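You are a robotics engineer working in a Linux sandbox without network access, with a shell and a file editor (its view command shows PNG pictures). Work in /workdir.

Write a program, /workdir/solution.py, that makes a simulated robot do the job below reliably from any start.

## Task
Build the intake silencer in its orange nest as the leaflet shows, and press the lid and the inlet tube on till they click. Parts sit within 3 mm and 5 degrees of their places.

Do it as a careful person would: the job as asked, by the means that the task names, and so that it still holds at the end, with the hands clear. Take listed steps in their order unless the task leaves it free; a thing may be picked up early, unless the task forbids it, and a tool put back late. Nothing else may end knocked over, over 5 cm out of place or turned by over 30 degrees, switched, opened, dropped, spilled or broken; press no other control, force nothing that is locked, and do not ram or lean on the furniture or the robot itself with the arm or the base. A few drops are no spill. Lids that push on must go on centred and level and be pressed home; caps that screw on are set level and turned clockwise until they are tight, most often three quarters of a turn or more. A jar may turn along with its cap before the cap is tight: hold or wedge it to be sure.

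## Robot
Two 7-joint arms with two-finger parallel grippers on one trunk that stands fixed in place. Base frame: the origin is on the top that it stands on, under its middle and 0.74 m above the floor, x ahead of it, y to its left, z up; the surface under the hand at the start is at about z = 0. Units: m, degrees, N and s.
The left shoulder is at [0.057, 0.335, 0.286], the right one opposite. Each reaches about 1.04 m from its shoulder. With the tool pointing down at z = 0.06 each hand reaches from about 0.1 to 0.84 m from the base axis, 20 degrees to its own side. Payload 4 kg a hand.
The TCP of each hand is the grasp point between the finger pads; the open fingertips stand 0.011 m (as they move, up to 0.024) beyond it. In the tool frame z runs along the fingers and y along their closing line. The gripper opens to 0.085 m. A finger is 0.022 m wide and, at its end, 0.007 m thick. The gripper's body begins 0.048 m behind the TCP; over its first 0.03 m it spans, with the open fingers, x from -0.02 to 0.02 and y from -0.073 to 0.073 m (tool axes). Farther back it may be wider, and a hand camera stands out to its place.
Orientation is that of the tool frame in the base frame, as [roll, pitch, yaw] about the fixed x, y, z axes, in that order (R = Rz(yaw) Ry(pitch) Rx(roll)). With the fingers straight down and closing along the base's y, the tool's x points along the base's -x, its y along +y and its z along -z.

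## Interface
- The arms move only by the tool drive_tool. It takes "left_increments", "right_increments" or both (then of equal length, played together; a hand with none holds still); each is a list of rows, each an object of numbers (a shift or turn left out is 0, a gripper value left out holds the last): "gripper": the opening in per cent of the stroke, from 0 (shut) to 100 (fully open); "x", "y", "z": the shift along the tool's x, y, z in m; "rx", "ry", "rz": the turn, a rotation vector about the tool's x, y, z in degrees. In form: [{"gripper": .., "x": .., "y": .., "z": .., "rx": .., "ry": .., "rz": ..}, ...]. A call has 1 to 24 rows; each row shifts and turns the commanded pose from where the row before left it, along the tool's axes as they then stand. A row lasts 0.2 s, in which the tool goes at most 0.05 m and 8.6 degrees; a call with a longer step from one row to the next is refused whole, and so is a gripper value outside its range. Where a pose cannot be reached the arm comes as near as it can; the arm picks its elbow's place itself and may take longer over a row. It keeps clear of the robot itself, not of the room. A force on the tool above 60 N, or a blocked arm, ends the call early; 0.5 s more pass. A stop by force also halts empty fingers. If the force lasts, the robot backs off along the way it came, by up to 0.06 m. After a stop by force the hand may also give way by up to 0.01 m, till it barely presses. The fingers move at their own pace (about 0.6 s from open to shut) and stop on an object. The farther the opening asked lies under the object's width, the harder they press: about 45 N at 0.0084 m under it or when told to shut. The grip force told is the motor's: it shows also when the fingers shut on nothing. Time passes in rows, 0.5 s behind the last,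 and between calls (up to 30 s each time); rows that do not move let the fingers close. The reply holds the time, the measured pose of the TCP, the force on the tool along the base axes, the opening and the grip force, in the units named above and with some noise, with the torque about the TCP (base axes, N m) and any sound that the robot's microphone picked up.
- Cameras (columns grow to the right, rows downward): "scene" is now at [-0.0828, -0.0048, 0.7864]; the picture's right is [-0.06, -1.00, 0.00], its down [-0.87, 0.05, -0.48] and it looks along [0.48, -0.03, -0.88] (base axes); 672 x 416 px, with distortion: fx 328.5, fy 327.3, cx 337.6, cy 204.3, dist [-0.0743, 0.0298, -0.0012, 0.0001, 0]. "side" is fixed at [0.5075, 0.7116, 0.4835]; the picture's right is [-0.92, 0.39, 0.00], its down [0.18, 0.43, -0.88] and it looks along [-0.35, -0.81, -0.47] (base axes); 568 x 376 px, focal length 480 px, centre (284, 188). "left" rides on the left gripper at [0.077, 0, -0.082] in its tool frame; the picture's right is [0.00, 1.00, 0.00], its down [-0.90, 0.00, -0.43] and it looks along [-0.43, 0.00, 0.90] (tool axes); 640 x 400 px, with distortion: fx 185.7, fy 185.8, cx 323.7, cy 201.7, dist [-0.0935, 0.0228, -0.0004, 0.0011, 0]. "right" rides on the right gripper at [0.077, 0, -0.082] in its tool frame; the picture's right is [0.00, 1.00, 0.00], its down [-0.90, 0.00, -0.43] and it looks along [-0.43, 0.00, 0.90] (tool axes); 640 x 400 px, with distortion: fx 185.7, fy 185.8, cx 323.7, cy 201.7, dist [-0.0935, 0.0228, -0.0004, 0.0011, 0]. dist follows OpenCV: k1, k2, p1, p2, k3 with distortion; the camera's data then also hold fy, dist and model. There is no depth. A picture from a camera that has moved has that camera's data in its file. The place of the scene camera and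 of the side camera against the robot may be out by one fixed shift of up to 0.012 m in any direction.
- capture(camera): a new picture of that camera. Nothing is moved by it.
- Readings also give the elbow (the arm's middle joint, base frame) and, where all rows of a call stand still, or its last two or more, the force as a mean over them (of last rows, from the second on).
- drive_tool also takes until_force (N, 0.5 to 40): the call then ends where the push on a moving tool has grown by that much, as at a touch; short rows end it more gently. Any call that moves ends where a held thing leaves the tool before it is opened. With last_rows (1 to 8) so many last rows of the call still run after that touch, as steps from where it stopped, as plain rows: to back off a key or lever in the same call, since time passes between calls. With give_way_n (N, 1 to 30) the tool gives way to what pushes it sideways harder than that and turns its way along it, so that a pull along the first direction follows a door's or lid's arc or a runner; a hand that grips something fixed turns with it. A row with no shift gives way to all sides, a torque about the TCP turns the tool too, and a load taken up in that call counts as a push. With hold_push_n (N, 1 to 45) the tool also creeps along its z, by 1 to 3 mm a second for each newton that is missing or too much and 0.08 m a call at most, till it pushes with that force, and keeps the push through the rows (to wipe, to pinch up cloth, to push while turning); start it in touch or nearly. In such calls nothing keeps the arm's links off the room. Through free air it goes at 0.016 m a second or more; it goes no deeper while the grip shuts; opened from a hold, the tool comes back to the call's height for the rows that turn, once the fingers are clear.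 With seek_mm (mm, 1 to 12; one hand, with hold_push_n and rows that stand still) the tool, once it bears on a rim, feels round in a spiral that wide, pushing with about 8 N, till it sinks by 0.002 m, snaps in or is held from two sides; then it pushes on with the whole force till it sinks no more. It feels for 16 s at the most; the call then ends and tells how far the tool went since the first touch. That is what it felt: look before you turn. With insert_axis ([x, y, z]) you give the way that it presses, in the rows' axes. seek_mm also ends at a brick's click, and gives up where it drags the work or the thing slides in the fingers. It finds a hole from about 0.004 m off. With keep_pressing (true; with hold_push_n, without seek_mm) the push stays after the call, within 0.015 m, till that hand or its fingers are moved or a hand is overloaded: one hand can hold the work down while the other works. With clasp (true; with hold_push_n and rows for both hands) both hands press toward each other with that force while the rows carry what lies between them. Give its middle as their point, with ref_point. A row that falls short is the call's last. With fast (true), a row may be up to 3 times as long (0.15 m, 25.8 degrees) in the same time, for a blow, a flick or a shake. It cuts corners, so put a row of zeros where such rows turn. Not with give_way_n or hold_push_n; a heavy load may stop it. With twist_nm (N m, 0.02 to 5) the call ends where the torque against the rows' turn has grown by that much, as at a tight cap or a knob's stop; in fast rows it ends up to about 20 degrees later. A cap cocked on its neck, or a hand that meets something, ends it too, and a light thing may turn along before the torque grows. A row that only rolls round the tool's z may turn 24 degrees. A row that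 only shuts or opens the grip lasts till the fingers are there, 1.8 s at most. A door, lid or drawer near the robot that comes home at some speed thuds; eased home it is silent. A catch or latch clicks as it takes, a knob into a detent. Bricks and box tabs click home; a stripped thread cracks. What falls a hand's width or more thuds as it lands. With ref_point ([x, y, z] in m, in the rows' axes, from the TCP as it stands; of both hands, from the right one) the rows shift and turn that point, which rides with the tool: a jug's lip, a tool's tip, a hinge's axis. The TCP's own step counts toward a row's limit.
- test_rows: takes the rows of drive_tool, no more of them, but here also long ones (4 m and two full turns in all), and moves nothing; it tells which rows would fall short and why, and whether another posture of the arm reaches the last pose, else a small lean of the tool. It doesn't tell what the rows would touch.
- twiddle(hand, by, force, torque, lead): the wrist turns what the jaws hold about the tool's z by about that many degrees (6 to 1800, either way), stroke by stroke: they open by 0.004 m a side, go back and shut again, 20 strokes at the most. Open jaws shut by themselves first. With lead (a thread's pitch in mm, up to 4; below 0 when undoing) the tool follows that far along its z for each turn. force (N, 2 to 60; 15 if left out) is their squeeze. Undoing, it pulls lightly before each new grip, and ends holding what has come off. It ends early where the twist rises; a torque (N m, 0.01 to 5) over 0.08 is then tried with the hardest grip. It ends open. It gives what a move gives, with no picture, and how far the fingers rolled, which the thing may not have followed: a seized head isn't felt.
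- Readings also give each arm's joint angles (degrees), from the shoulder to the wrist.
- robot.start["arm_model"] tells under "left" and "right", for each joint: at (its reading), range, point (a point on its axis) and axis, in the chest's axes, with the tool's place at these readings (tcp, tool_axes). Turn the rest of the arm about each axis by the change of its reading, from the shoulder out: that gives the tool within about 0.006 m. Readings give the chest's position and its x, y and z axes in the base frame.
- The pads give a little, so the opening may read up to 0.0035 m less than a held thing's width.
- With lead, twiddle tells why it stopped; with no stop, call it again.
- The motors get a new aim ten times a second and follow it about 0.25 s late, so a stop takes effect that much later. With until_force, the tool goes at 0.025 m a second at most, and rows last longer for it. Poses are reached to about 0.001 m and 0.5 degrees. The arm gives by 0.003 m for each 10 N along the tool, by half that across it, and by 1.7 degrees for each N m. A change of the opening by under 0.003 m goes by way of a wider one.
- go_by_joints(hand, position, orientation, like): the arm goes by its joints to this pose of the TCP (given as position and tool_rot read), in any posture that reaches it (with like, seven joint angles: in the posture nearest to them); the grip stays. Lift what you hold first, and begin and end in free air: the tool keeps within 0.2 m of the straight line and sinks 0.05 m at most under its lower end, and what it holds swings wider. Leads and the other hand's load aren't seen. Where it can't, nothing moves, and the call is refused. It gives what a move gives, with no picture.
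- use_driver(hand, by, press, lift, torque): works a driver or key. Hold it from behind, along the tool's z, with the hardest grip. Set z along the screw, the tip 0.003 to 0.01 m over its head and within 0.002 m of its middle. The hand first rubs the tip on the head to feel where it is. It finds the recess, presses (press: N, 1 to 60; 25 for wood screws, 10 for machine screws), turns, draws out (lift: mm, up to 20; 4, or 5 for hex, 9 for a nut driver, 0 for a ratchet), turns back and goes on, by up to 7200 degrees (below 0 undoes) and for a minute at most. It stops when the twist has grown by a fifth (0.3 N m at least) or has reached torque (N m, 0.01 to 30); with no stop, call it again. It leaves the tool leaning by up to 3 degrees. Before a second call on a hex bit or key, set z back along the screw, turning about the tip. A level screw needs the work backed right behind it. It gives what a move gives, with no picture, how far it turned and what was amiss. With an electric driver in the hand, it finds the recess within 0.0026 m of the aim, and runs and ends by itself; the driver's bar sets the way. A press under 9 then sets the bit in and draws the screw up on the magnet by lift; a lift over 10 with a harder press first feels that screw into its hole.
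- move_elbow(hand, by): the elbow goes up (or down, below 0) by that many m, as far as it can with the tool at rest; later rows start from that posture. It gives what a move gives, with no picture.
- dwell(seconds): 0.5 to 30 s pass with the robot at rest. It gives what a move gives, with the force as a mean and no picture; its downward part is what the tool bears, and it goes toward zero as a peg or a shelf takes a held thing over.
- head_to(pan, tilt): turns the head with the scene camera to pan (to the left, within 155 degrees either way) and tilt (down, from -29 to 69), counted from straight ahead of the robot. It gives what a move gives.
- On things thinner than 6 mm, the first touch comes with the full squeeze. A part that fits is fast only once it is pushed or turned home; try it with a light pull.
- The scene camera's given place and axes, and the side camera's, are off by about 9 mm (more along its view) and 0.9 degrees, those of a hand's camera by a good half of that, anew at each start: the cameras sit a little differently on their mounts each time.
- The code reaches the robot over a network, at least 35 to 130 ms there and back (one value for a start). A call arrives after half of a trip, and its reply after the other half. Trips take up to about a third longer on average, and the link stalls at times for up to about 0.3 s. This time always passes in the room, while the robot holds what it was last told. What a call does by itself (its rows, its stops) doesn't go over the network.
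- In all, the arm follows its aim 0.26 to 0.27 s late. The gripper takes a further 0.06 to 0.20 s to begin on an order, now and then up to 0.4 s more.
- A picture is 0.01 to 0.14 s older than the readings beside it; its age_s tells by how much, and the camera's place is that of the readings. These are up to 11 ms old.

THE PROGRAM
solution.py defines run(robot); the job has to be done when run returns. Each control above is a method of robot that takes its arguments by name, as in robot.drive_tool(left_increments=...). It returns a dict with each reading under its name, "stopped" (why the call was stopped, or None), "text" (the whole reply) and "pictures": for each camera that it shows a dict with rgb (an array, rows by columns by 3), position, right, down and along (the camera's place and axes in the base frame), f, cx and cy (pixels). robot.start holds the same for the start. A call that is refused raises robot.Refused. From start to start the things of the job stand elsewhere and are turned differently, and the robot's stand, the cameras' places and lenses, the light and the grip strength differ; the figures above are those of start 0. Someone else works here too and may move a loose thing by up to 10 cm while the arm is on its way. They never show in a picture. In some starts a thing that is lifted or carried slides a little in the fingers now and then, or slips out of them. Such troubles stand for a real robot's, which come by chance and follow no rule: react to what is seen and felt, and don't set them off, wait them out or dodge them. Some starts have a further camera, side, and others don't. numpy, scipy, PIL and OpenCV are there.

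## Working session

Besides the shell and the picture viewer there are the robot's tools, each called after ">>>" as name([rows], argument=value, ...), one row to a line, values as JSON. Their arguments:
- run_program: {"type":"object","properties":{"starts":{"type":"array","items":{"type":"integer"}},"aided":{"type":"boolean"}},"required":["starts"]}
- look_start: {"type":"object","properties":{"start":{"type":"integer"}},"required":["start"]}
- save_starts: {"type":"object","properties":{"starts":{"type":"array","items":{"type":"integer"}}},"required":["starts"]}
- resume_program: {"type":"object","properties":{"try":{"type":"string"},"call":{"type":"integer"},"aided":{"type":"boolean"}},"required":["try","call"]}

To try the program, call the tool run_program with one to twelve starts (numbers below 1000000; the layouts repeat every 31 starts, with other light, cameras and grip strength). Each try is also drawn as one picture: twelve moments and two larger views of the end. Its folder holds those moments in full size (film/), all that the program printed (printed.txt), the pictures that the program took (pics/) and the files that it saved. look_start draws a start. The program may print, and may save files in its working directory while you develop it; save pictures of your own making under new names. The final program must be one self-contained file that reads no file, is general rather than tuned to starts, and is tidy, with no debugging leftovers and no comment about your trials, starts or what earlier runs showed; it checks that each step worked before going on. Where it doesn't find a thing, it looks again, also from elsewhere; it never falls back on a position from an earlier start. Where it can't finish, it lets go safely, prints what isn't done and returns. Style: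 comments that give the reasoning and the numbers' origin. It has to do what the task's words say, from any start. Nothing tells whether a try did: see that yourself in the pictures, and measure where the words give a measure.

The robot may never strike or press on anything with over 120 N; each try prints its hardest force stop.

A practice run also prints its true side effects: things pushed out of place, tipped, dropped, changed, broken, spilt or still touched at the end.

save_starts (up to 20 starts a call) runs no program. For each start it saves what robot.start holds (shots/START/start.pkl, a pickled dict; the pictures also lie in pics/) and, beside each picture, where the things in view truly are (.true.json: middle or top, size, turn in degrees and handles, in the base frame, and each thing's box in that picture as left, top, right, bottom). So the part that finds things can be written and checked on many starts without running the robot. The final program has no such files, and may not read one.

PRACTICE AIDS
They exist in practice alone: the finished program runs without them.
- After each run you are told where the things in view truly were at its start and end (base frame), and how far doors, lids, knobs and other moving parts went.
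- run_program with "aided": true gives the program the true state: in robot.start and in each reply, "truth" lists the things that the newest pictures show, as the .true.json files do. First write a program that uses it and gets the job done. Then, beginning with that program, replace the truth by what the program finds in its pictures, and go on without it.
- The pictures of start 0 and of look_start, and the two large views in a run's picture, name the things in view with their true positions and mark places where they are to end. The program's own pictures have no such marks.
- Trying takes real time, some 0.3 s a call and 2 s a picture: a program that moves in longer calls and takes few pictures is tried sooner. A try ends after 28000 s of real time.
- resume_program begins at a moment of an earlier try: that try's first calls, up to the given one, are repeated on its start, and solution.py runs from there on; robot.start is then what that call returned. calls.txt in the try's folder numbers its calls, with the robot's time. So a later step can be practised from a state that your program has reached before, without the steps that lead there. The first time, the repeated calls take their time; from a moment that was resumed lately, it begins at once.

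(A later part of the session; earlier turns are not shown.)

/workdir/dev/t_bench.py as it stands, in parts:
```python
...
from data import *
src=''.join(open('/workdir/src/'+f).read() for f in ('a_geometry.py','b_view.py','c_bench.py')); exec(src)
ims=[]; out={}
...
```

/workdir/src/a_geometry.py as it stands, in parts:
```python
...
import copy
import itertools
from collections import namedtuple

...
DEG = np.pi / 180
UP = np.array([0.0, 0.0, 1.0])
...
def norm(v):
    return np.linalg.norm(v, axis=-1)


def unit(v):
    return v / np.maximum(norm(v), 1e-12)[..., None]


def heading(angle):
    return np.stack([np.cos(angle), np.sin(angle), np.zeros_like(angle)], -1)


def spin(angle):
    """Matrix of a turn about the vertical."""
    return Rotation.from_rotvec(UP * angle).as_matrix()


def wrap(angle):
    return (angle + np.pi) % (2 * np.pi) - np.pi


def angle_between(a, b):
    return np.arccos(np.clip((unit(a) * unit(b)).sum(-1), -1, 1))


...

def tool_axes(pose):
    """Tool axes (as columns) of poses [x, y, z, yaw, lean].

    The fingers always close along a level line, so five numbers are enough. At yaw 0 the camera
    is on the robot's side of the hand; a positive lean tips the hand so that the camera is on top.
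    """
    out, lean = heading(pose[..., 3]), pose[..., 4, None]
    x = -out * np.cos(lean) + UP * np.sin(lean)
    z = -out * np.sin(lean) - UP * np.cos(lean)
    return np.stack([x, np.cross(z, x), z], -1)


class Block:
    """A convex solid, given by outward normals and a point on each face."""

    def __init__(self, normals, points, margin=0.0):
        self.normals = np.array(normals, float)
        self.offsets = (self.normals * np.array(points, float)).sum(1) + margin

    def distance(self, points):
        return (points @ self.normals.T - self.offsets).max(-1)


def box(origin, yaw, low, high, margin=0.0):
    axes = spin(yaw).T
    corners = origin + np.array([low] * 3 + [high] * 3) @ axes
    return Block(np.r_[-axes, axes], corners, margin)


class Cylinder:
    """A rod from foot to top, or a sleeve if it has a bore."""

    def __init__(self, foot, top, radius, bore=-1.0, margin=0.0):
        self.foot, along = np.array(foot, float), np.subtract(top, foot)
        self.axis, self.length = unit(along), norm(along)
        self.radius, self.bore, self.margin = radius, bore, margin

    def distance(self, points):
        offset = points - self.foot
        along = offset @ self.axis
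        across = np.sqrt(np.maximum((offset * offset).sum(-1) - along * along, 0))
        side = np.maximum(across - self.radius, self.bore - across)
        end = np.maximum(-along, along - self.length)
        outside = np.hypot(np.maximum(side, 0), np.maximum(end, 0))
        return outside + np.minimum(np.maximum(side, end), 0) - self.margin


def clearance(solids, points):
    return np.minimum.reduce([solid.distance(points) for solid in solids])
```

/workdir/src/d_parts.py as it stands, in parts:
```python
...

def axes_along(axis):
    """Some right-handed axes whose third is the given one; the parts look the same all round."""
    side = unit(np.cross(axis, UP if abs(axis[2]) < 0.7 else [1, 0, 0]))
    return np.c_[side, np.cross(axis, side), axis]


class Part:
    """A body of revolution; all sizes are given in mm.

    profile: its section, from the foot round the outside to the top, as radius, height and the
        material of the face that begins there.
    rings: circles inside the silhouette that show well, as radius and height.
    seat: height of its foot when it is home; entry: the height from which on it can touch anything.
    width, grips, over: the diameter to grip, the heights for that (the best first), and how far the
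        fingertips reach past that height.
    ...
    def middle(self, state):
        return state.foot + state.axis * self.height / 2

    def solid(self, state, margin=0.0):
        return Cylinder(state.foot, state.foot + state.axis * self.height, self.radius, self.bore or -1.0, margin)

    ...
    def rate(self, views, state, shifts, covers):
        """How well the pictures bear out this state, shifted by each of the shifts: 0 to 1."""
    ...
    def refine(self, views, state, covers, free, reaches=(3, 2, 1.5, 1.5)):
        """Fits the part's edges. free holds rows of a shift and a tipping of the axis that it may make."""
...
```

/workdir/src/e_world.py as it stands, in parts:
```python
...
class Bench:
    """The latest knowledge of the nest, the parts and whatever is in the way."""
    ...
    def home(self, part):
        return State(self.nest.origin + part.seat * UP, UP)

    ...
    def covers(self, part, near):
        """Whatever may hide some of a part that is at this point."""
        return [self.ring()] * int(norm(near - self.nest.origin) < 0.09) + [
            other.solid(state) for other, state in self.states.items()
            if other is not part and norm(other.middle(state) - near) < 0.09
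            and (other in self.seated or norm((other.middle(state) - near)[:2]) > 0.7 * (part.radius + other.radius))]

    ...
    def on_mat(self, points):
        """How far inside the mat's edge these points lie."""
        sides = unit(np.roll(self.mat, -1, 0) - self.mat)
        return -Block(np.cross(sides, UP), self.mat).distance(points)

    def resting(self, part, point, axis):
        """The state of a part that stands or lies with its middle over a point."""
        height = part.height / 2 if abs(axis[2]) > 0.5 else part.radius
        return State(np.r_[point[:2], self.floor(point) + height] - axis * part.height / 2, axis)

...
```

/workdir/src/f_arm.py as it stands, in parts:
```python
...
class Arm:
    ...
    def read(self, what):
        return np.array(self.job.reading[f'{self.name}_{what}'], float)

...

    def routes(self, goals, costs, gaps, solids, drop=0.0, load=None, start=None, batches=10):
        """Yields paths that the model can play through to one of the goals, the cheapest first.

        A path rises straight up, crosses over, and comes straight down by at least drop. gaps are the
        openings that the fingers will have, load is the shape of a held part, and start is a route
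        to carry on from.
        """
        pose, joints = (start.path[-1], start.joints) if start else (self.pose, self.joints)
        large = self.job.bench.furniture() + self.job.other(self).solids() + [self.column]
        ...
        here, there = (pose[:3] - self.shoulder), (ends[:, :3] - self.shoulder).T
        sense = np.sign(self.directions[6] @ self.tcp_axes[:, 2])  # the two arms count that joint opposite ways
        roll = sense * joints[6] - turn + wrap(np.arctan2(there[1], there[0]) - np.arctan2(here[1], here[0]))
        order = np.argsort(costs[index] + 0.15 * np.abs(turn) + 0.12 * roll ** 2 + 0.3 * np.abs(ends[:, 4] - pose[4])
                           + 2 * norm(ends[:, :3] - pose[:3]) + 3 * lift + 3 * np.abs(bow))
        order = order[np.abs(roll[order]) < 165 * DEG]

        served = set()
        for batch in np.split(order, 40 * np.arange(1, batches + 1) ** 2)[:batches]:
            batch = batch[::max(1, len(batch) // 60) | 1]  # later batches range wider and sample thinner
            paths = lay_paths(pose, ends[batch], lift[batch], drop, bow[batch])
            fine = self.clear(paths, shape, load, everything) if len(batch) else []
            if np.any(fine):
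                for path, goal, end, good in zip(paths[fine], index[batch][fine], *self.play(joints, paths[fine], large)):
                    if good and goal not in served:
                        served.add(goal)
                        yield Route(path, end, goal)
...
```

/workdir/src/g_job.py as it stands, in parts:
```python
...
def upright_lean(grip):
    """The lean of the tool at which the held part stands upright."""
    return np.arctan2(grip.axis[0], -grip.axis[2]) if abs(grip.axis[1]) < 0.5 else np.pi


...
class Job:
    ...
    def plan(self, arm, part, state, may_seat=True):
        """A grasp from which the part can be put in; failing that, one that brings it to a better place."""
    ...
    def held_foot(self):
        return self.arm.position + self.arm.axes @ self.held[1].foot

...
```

```bash
cd /workdir/src; python3 - <<'E'
s=open('a_geometry.py').read()
i=s.index('class Block'); s=s[:i]+'''class Block:
    """A convex solid, given by outward normals and a point on each face."""

    def __init__(self, normals, points, margin=0.0):
        self.normals = np.float32(normals)
        self.offsets = np.float32((self.normals * points).sum(1) + margin)[:, None]

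    def distance(self, columns):
        return (self.normals @ columns - self.offsets).max(0)


def box(origin, yaw, low, high, margin=0.0):
    axes = spin(yaw).T
    corners = origin + np.array([low] * 3 + [high] * 3) @ axes
    return Block(np.r_[-axes, axes], corners, margin)


class Cylinder:
    """A rod from foot to top, or a sleeve if it has a bore."""

    def __init__(self, foot, top, radius, bore=-1.0, margin=0.0):
        along = np.subtract(top, foot)
        self.foot, self.axes = np.float32(foot)[:, None], np.float32(axes_along(unit(along)).T)
        self.length, self.radius, self.bore, self.margin = map(float, (norm(along), radius, bore, margin))

    def distance(self, columns):
        x, y, along = self.axes @ (columns - self.foot)
        across = np.sqrt(x * x + y * y)
        side, end = np.maximum(across - self.radius, self.bore - across), np.maximum(-along, along - self.length)
        return np.where((side > 0) & (end > 0), np.sqrt(side * side + end * end), np.maximum(side, end)) - self.margin


def clearance(solids, points):
    """Distance from each point to the nearest of the solids; negative inside one."""
    columns = np.ascontiguousarray(points.reshape(-1, 3).T, np.float32)
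    return functools.reduce(np.minimum, (solid.distance(columns) for solid in solids)).reshape(points.shape[:-1])


'''
s=s.replace("import itertools\n","import functools\nimport itertools\n")
d=open('d_parts.py').read()
i=d.index('def axes_along'); j=d.index('class Part:')
fn=d[i:j].replace("; the parts look the same all round","")
open('d_parts.py','w').write(d[:i]+d[j:])
s=s.replace("def tool_axes(pose):",fn+"def tool_axes(pose):")
open('a_geometry.py','w').write(s)
s=open('e_world.py').read()
s=s.replace("return -Block(np.cross(sides, UP), self.mat).distance(points)","return -clearance([Block(np.cross(sides, UP), self.mat)], points)")
open('e_world.py','w').write(s)
s=open('f_arm.py').read()
s=s.replace("""        for batch in np.split(order, 40 * np.arange(1, batches + 1) ** 2)[:batches]:""","""        for batch in np.split(order, 20 * np.arange(1, batches + 1) ** 3)[:batches]:""")
s=s.replace("batches=10","batches=8")
open('f_arm.py','w').write(s)
E
cat > /workdir/dev/hooks.py <<'E'


# ================================================================== development hooks (not in the final file)
import pickle as _pickle, time as _time, traceback as _traceback
_SHORT = {'silencer bowl': 'bowl', 'slotted core': 'core', 'pleated element': 'element', 'silencer lid': 'lid', 'inlet tube': 'tube', 'leaflet': 'leaflet', 'white peg board': 'peg', 'blue elements bin': 'bin'}
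_truth, _log = {}, []
def _r(v, k=1e3, n=1): return np.round(np.asarray(v, float) * k, n).tolist()
class _Rec:
    def __init__(s, robot):
        s._robot = robot; s.start = robot.start; s.Refused = robot.Refused; s.n = 0; s._keep('start', {}, robot.start)
    def _keep(s, name, args, r):
        _log.append((name, args, r))
        for t in r.get('truth') or []: _truth[_SHORT.get(t['name'], t['name'])] = t
    def __getattr__(s, name):
        def f(**k):
            r = getattr(s._robot, name)(**k); s.n += 1; s._keep(name, k, r)
            extra = [l for l in r['text'].split('\n') if l.startswith('heard')]
            if name == 'drive_tool':
                h = 'left' if 'left_increments' in k else 'right'; opt = {a: b for a, b in k.items() if not a.endswith('increments')}
                if extra or r['stopped'] or 'hold_push_n' in opt or norm(np.array(r[h + '_force'])) > 4:
                    print(f'   #{s.n} t{r["time"]}', opt, _r(r[h + '_position']), 'F', r[h + '_force'], 'gap', _r(r[h + '_finger_gap']), (r['stopped'] or '')[:45], extra)
            if name == 'test_rows' and 'fall short' in r['text']: print(f'   #{s.n} test:', r['text'][:150].replace('\n', ' '))
            return r
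        return f
def _err(part, st):
    t = _truth.get(part.name)
    tilt = angle_between(st.axis, UP) / DEG
    return f"{part.name} at {_r(part.middle(st))} tilt {tilt:.1f}" + (f" err {_r(part.middle(st) - t['centre'])} true tilt {t['tilt']}" if t else '')
def _wrap(cls, name, after=None, before=None):
    old = getattr(cls, name)
    def f(s, *a, **k):
        if before: before(s, *a, **k)
        r = old(s, *a, **k)
        if after: after(s, r, *a, **k)
        return r
    setattr(cls, name, f)
def _n(): return f'#{len(_log) - 1}'
def _finds(s, r, views, centre, reach, close):
    print(_n(), 'identify', 'close' if close else 'head', '; '.join(f'{_err(p, f.state)} s{f.score:.2f}' for p, f in r.items()))
_wrap(Bench, 'identify', _finds)
_wrap(Job, 'calibrate', lambda s, r: print(_n(), 'calibrated', s.arm.name, _r(s.arm.mount[:3]), _r(s.arm.mount[3:], 1 / DEG, 2), 'nest', _r(s.arm.nest.origin[:2], n=2), _r(s.arm.nest.yaw, 1 / DEG)))
_wrap(Job, 'pick', before=lambda s, part, st, plan: print(_n(), 'PICK', s.arm.name, _err(part, st), 'yaw/lean', _r(plan.route.path[-1, 3:], 1 / DEG, 0), 'direct' if plan.direct else 'RELAY', _r(plan.spare)))
def _grip(s, r, *a, **k):
    part, g, w = s.held; h = s.arm; t = _truth.get(part.name)
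    print(_n(), 'grip', part.name, 'gap', _r(h.gap), 'foot', _r(g.foot), 'seen', _r(r[0].foot - g.foot), _r(wrap(upright_lean(r[0]) - upright_lean(g)), 1 / DEG), f'fit {r[1]:.2f}',
          *(('true', _r((t['centre'] - h.position) @ h.axes - part.middle(g)), t['tilt']) if t else ()), 'foot z', _r(s.held_foot()[2]))
_wrap(Job, 'check_grip', _grip)
_measure = Bench.measure
def _confirm(s, part, old=Job.confirm):
    def m(b, *a):
        f = _measure(b, *a); print(_n(), 'confirm', _err(part, f.state), 'off home', _r(f.state.foot - b.home(part).foot), f's{f.score:.2f}'); return f
    Bench.measure = m
    try: return old(s, part)
    finally: Bench.measure = _measure
Job.confirm = _confirm
_run = run
def run(robot):
    t = _time.process_time(); rec = _Rec(robot)
    try: _run(rec)
    except Exception: print(_traceback.format_exc())
    print('END calls', rec.n, 'pictures', sum(l[0] == 'capture' for l in _log), 'cpu', round(_time.process_time() - t), 'sim', [l[2].get('time') for l in _log if l[2].get('time')][-1:])
    if not globals().get('_REPLAY'):
        with open('log.pkl', 'wb') as f: _pickle.dump(_log, f)
E
cat > /workdir/dev/build.sh <<'E'
#!/bin/bash
cd /workdir; cat src/[a-y]_*.py > solution.py
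[ "$1" = final ] || cat dev/hooks.py >> solution.py
python3 -m py_compile solution.py && wc -l solution.py; rm -rf __pycache__
E
chmod +x /workdir/dev/build.sh; /workdir/dev/build.sh
cd /workdir/dev; (OMP_NUM_THREADS=1 timeout 560 python3 mock.py $(seq 11 15) > /tmp/o1 2>&1 & OMP_NUM_THREADS=1 timeout 560 python3 mock.py $(seq 27 30) > /tmp/o2 2>&1; wait); cat /tmp/o1 /tmp/o2
```

```text
1521 solution.py
11 [[0.36, 0.38], [0.36, -0.38]]bowl:r0 core:r0 element:r0 lid:l0 tube:l0  61 611 15
12 [[0.36, 0.38], [0.36, -0.38]]bowl:r0 core:r0 element:r0 lid:r0 tube:r0  60 578 14
13 [[0.36, 0.38], [0.36, -0.38]]bowl:r0 core:r0 element:r0 lid:r0 tube:r0  61 545 13
14 [[0.36, 0.38], [0.36, -0.38]]bowl:l0 core:l0 element:l0 lid:l0 tube:l0  62 592 12
15 [[0.36, 0.38], [0.36, -0.38]]bowl:l0 core:l0 element:l-10 lid:l0 tube:r0  63 619 14
27 [[0.36, 0.38], [0.36, -0.38]]bowl:l-10 core:l0 element:r0 lid:r0 tube:r0  63 599 16
28 [[0.36, 0.38], [0.36, -0.38]]bowl:l0 core:l0 element:l0 lid:r0 tube:l-10  65 686 17
29 [[0.36, 0.38], [0.36, -0.38]]bowl:l-10 core:l0 element:l0 lid:l0 tube:l0  62 640 12
30 [[0.36, 0.38], [0.36, -0.38]]bowl:r0 core:r0 element:l0 lid:l0 tube:l0  60 577 15
```

>>> run_program(starts=[1], aided=true)

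```text
start 1: the program ran to its end; ended at 557 s after 276 calls; force stops 0; side effects: none; picture: runs/010_start1/film.png
truly, at the start (base frame, m): silencer bowl middle [0.425, -0.054, 0.013], turned 88.0 degrees; slotted core middle [0.359, -0.024, 0.028], turned 21.0 degrees; pleated element middle [0.365, 0.174, 0.016], turned 66.0 degrees; silencer lid middle [0.233, -0.211, 0.019], turned 176.0 degrees; inlet tube middle [0.325, -0.074, 0.023], turned 152.0 degrees; leaflet middle [0.613, -0.037, 0.133], turned -98.0 degrees; white peg board middle [0.37, -0.19, 0.009], turned -90.0 degrees
truly, at the end (base frame, m): silencer bowl middle [0.32, 0.0, 0.023], turned -123.0 degrees; slotted core middle [0.359, -0.024, 0.028], turned 21.0 degrees; pleated element middle [0.365, 0.174, 0.016], turned 66.0 degrees; silencer lid middle [0.233, -0.211, 0.019], turned 176.0 degrees; inlet tube middle [0.325, -0.074, 0.023], turned 152.0 degrees; white peg board middle [0.37, -0.19, 0.009], turned -90.0 degrees; leaflet middle [0.613, -0.037, 0.133], turned -98.0 degrees
r [-79.6, -216.2, -10.5] true tilt 0 s0.75; element at [364.4, 167.8, 15.5] tilt 0.0 err [-0.6, -6.2, -0.5] true tilt 0 s0.55; core at [158.4, 413.8, 8.0] tilt 90.0 err [-200.6, 437.8, -20.0] true tilt 0 s0.52
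#162 identify head bowl at [318.4, -0.2, 22.5] tilt 0.0 err [-1.6, -0.2, -0.5] true tilt 0 s0.87; tube at [326.4, -72.2, 23.0] tilt 0.0 err [1.4, 1.8, 0.0] true tilt 0 s0.86; lid at [236.4, -204.2, 28.0] tilt 90.0 err [3.4, 6.8, 9.0] true tilt 0 s0.75; core at [348.4, -134.2, 30.0] tilt 0.0 err [-10.6, -110.2, 2.0] true tilt 0 s0.72; element at [360.4, 171.8, 15.5] tilt 0.0 err [-4.6, -2.2, -0.5] true tilt 0 s0.49
#169 identify close core at [378.9, -150.1, 19.0] tilt 93.3 err [19.9, -126.1, -9.0] true tilt 0 s0.44; element at [239.6, -214.3, 15.5] tilt 180.0 err [-125.4, -388.3, -0.5] true tilt 0 s0.19
#176 identify close core at [363.5, 40.0, 12.4] tilt 90.4 err [4.5, 64.0, -15.6] true tilt 0 s0.40
#183 identify close element at [365.3, 173.7, 15.5] tilt 0.0 err [0.3, -0.3, -0.5] true tilt 0 s0.67; core at [345.6, 54.7, 15.6] tilt 89.2 err [-13.4, 78.7, -12.4] true tilt 0 s0.36
#190 identify close core at [269.0, 14.2, 18.0] tilt 91.2 err [-90.0, 38.2, -10.0] true tilt 0 s0.44
#197 identify close core at [264.7, 7.7, 13.6] tilt 94.4 err [-94.3, 31.7, -14.4] true tilt 0 s0.39
#207 identify close tube at [324.7, -74.0, 23.0] tilt 0.0 err [-0.3, 0.0, 0.0] true tilt 0 s0.71; core at [269.5, -13.2, 16.4] tilt 93.9 err [-89.5, 10.8, -11.6] true tilt 0 s0.43; bowl at [233.0, -208.2, 13.8] tilt 170.1 err [-87.0, -208.2, -9.2] true tilt 0 s0.41
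#214 identify close tube at [323.8, -71.9, 23.0] tilt 0.0 err [-1.2, 2.1, 0.0] true tilt 0 s0.56; core at [357.1, -149.5, 19.8] tilt 91.6 err [-1.9, -125.5, -8.2] true tilt 0 s0.41
#221 identify close 
#228 identify close 
#237 identify close 
#244 identify close core at [-93.3, 114.3, 1.8] tilt 91.1 err [-452.3, 138.3, -26.2] true tilt 0 s0.25
#253 identify close core at [49.5, -301.2, 11.8] tilt 101.0 err [-309.5, -277.2, -16.2] true tilt 0 s0.25
#260 identify close lid at [233.2, -210.2, 7.6] tilt 178.4 err [0.2, 0.8, -11.4] true tilt 0 s0.69; core at [47.1, -292.9, 17.3] tilt 173.8 err [-311.9, -268.9, -10.7] true tilt 0 s0.23
#269 identify close bowl at [233.7, -211.0, 12.5] tilt 0.0 err [-86.3, -211.0, -10.5] true tilt 0 s0.39
#276 identify close core at [382.2, -242.6, 14.6] tilt 88.8 err [23.2, -218.6, -13.4] true tilt 0 s0.47
not finished: the bowl was not found
END calls 276 pictures 71 cpu 256 sim [556.9]
```

```bash
cd /workdir; wc -l src/*; head -42 runs/010_start1/printed.txt | sed 's/ true tilt 0//g' | cut -c1-420
```

```text
  124 src/a_geometry.py
  128 src/b_view.py
  159 src/c_bench.py
  155 src/d_parts.py
  154 src/e_world.py
  266 src/f_arm.py
  472 src/g_job.py
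 1458 total
#7 identify head tube at [310.0, -84.0, 23.0] tilt 0.0 err [-15.0, -10.0, 0.0] s0.88; bowl at [396.0, -62.0, 28.0] tilt 90.0 err [-29.0, -8.0, 15.0] s0.80; core at [488.0, -224.0, 8.0] tilt 90.0 err [129.0, -200.0, -20.0] s0.75; lid at [222.0, -220.0, 18.5] tilt 0.0 err [-11.0, -9.0, -0.5] s0.71; element at [346.0, 160.0, 15.5] tilt 0.0 err [-19.0, -14.0, -0.5] s0.53
#20 identify close tube at [324.3, -74.2, 23.0] tilt 0.0 err [-0.7, -0.2, 0.0] s0.58; core at [358.9, -23.7, 24.6] tilt 180.0 err [-0.1, 0.3, -3.4] s0.56; bowl at [424.3, -53.5, 9.7] tilt 171.2 err [-0.7, 0.5, -3.3] s0.52
#20 calibrated left [-3.8, -2.4, -0.8] [-0.61, 0.16, -0.03] nest [319.8, 0.05] -0.0
#35 identify close bowl at [425.3, -53.9, 12.5] tilt 0.0 err [0.3, 0.1, -0.5] s0.72; tube at [325.8, -74.6, 23.0] tilt 0.0 err [0.8, -0.6, 0.0] s0.65; core at [359.9, -23.6, 24.5] tilt 179.3 err [0.9, 0.4, -3.5] s0.54
#35 calibrated right [-4.5, -3.1, 4.8] [-0.09, -0.16, -0.18] nest [320.42, -0.19] 0.0
#42 identify close tube at [324.2, -74.7, 23.0] tilt 0.0 err [-0.8, -0.7, 0.0] s0.63; bowl at [425.1, -53.9, 12.5] tilt 0.0 err [0.1, 0.1, -0.5] s0.61; core at [383.5, -135.9, 18.3] tilt 97.0 err [24.5, -111.9, -9.7] s0.52
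#43 PICK right bowl at [425.1, -53.9, 12.5] tilt 0.0 err [0.1, 0.1, -0.5] yaw/lean [-150.0, 0.0] direct 20.0
trouble: the bowl is no longer where it was
#53 identify close tube at [324.4, -74.4, 23.0] tilt 0.0 err [-0.6, -0.4, 0.0] s0.64; core at [382.2, -137.1, 15.3] tilt 89.7 err [23.2, -113.1, -12.7] s0.56; bowl at [424.7, 34.5, 10.6] tilt 170.8 err [1.7, -1.5, -2.4] s0.46
#56 identify head tube at [324.4, -72.2, 23.0] tilt 0.0 err [-0.6, 1.8, 0.0] s0.88; bowl at [406.4, 37.8, 28.0] tilt 90.0 err [-16.6, 1.8, 15.0] s0.80; core at [502.4, -210.2, 8.0] tilt 90.0 err [143.4, -186.2, -20.0] s0.75; lid at [236.4, -208.2, 18.5] tilt 0.0 err [3.4, 2.8, -0.5] s0.72; element at [360.4, 171.8, 15.5] tilt 0.0 err [-4.6, -2.2, -0.5] s0.52
#63 identify close bowl at [423.6, 36.1, 4.7] tilt 178.3 err [0.6, 0.1, -8.3] s0.85; element at [366.3, 170.9, 18.1] tilt 3.1 err [1.3, -3.1, 2.1] s0.36; core at [350.8, -36.2, 17.9] tilt 89.5 err [-8.2, -12.2, -10.1] s0.32
#64 PICK right bowl at [423.6, 36.1, 4.7] tilt 178.3 err [0.6, 0.1, -8.3] yaw/lean [-90.0, -10.0] RELAY 20.0
#75 grip bowl gap 55.6 foot [-0.9, 0.0, 6.7] seen [-0.4, 0.0, 0.0] 0.4 fit 0.26 true [-1.0, -0.1, -8.2] 0 foot z 17.2
#78 grip bowl gap 55.6 foot [-0.9, 0.0, 6.7] seen [-0.5, 0.0, -0.1] 0.9 fit 0.19 true [-0.9, -0.2, -7.2] 91 foot z 81.7
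   #82 t213.6 {'until_force': 3} [395.3, -156.8, 50.6] F [-0.9, 0.9, -0.7] gap 55.6 stopped in row 15 (right hand): the force on  []
#93 identify close bowl at [445.2, -107.4, 3.4] tilt 175.8 err [0.2, 0.6, -9.6] s0.85; core at [392.7, -147.3, 13.1] tilt 95.2 err [33.7, -123.3, -14.9] s0.60; tube at [321.3, -70.7, 20.2] tilt 3.2 err [-3.7, 3.3, -2.8] s0.48
#99 identify close bowl at [444.6, -108.0, 12.5] tilt 0.0 err [-0.4, 0.0, -0.5] s0.62; core at [350.3, -147.9, 11.8] tilt 95.9 err [-8.7, -123.9, -16.2] s0.58; tube at [320.4, -70.7, 21.5] tilt 172.0 err [-4.6, 3.3, -1.5] s0.50
#100 PICK left bowl at [444.6, -108.0, 12.5] tilt 0.0 err [-0.4, 0.0, -0.5] yaw/lean [135.0, 0.0] direct 20.0
#108 grip bowl gap 55.9 foot [-0.1, 0.0, 30.3] seen [0.2, -0.0, -0.7] 0.7 fit 0.46 true [0.5, -0.3, -0.5] 0 foot z -0.0
#111 grip bowl gap 55.9 foot [-0.1, 0.0, 30.3] seen [-0.8, 0.0, 2.0] -0.3 fit 0.53 true [0.6, 0.0, 0.6] 0 foot z 60.1
   #119 t286.7 {'until_force': 4} [319.3, 0.1, 40.6] F [-0.2, 0.5, 1.1] gap 55.9 stopped in row 8 (left hand): the force on th []
#120 grip bowl gap 55.9 foot [-0.1, 0.0, 30.3] seen [1.3, -0.0, -1.7] -5.2 fit 0.40 true [0.6, -0.4, -0.2] 0 foot z 10.3
#128 confirm bowl at [320.7, 0.2, 22.4] tilt 6.3 err [0.7, 0.2, -0.6] off home [-0.2, -0.7, -0.1] s0.57
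#135 identify close bowl at [321.0, -1.2, 22.5] tilt 0.0 err [1.0, -1.2, -0.5] s0.46; core at [277.5, -8.8, 16.1] tilt 89.2 err [-81.5, 15.2, -11.9] s0.40
#138 identify head tube at [323.8, -71.9, 23.0] tilt 0.0 err [-1.2, 2.1, 0.0] s0.87; bowl at [317.8, -1.9, 22.5] tilt 0.0 err [-2.2, -1.9, -0.5] s0.80; core at [501.8, -211.9, 8.0] tilt 90.0 err [142.8, -187.9, -20.0] s0.74; lid at [235.8, -207.9, 18.5] tilt 0.0 err [2.8, 3.1, -0.5] s0.72; element at [359.8, 172.1, 15.5] tilt 0.0 err [-5.2, -1.9, -0.5] s0.52
#140 identify head tube at [335.8, -73.9, 23.0] tilt 0.0 err [10.8, 0.1, 0.0] s0.92; lid at [321.8, 2.1, 38.0] tilt 90.0 err [88.8, 213.1, 19.0] s0.82; bowl at [247.8, -211.9, 12.5] tilt 0.0 err [-72.2, -211.9, -10.5] s0.77; core at [83.8, -303.9, 8.0] tilt 90.0 err [-275.2, -279.9, -20.0] s0.57; element at [369.8, 172.1, 15.5] tilt 0.0 err [4.8, -1.9, -0.5] s0.54
#147 identify close lid at [232.7, -210.3, 8.6] tilt 179.5 err [-0.3, 0.7, -10.4] s0.68; core at [354.6, -144.5, 16.9] tilt 90.0 err [-4.4, -120.5, -11.1] s0.41
#149 identify head tube at [315.8, -67.9, 23.0] tilt 0.0 err [-9.2, 6.1, 0.0] s0.87; lid at [301.8, 8.1, 38.0] tilt 90.0 err [68.8, 219.1, 19.0] s0.82; bowl at [225.8, -201.9, 28.0] tilt 90.0 err [-94.2, -201.9, 5.0] s0.58; core at [69.8, 306.1, 8.0] tilt 90.0 err [-289.2, 330.1, -20.0] s0.52; element at [351.8, 176.1, 15.5] tilt 0.0 err [-13.2, 2.1, -0.5] s0.51
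#158 identify close lid at [233.4, -211.2, 8.3] tilt 179.5 err [0.4, -0.2, -10.7] s0.85; core at [352.9, -237.2, 15.4] tilt 88.3 err [-6.1, -213.2, -12.6] s0.35
#160 identify head tube at [328.4, -76.2, 23.0] tilt 0.0 err [3.4, -2.2, 0.0] s0.94; lid at [316.4, -6.2, 38.0] tilt 90.0 err [83.4, 204.8, 19.0] s0.82; bowl at [240.4, -216.2, 12.5] tilt 0.0 err [-79.6, -216.2, -10.5] s0.75; element at [364.4, 167.8, 15.5] tilt 0.0 err [-0.6, -6.2, -0.5] s0.55; core at [158.4, 413.8, 8.0] tilt 90.0 err [-200.6, 437.8, -20.0] s0.52
#162 identify head bowl at [318.4, -0.2, 22.5] tilt 0.0 err [-1.6, -0.2, -0.5] s0.87; tube at [326.4, -72.2, 23.0] tilt 0.0 err [1.4, 1.8, 0.0] s0.86; lid at [236.4, -204.2, 28.0] tilt 90.0 err [3.4, 6.8, 9.0] s0.75; core at [348.4, -134.2, 30.0] tilt 0.0 err [-10.6, -110.2, 2.0] s0.72; element at [360.4, 171.8, 15.5] tilt 0.0 err [-4.6, -2.2, -0.5] s0.49
#169 identify close core at [378.9, -150.1, 19.0] tilt 93.3 err [19.9, -126.1, -9.0] s0.44; element at [239.6, -214.3, 15.5] tilt 180.0 err [-125.4, -388.3, -0.5] s0.19
#176 identify close core at [363.5, 40.0, 12.4] tilt 90.4 err [4.5, 64.0, -15.6] s0.40
#183 identify close element at [365.3, 173.7, 15.5] tilt 0.0 err [0.3, -0.3, -0.5] s0.67; core at [345.6, 54.7, 15.6] tilt 89.2 err [-13.4, 78.7, -12.4] s0.36
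#190 identify close core at [269.0, 14.2, 18.0] tilt 91.2 err [-90.0, 38.2, -10.0] s0.44
#197 identify close core at [264.7, 7.7, 13.6] tilt 94.4 err [-94.3, 31.7, -14.4] s0.39
#207 identify close tube at [324.7, -74.0, 23.0] tilt 0.0 err [-0.3, 0.0, 0.0] s0.71; core at [269.5, -13.2, 16.4] tilt 93.9 err [-89.5, 10.8, -11.6] s0.43; bowl at [233.0, -208.2, 13.8] tilt 170.1 err [-87.0, -208.2, -9.2] s0.41
#214 identify close tube at [323.8, -71.9, 23.0] tilt 0.0 err [-1.2, 2.1, 0.0] s0.56; core at [357.1, -149.5, 19.8] tilt 91.6 err [-1.9, -125.5, -8.2] s0.41
#221 identify close 
#228 identify close 
#237 identify close 
#244 identify close core at [-93.3, 114.3, 1.8] tilt 91.1 err [-452.3, 138.3, -26.2] s0.25
```

```bash
cd /workdir; cat > dev/truthhooks.py <<'E'


def _identify(s, views, centre, reach, close):
    out = {}
    for part in PARTS:
        t = _truth.get(part.name)
        if t is None or part in s.seated or norm((np.array(t['centre']) - centre)[:2]) > reach: continue
        c = np.array(t['centre'])
        if t['tilt'] < 10 or t['tilt'] > 170:
            ax = UP if t['tilt'] < 10 else -UP
            st = s.resting(part, c, ax)
            if abs(part.middle(st)[2] - c[2]) > 1.5 * MM: st = State(c - ax * part.height / 2, ax)
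            if close: st = part.refine(views, st, s.covers(part, c), SLIDING, (2, 1.5))[0]
        else:
            tl = t['tilt'] * DEG
            axs = heading(DEG * np.arange(0, 360, 10)) * np.sin(tl) + UP * np.cos(tl)
            sc = [part.rate(views, State(c - a * part.height / 2, a), np.zeros((1, 3)), [])[0] for a in axs]
            ax = axs[np.argmax(sc)]; st = State(c - ax * part.height / 2, ax)
            if close: st = part.refine(views, st, [], np.diag([1 * MM] * 3 + [5 * DEG] * 3))[0]
            print('   lying', part.name, t, _r(st.axis, 1, 2), _r(np.arctan2(st.axis[1], st.axis[0]), 1 / DEG))
        out[part] = Find(1.0, part, st)
    return out
Bench.identify = _identify
def _confirm2(s, part):
    ok = _confirm(s, part); t = _truth[part.name]; home = s.bench.home(part)
    good = norm(part.middle(home) - t['centre']) < 2.5 * MM and t['tilt'] < 4
    if good and not ok: s.bench.states[part] = home; s.bench.seated.append(part)
    if ok and not good: s.bench.seated.remove(part)
    if ok != good: print('   CONFIRM WRONG', ok, t)
    return good
Job.confirm = _confirm2
E
dev/build.sh; cat dev/truthhooks.py >> solution.py
```

```text
1521 solution.py
```

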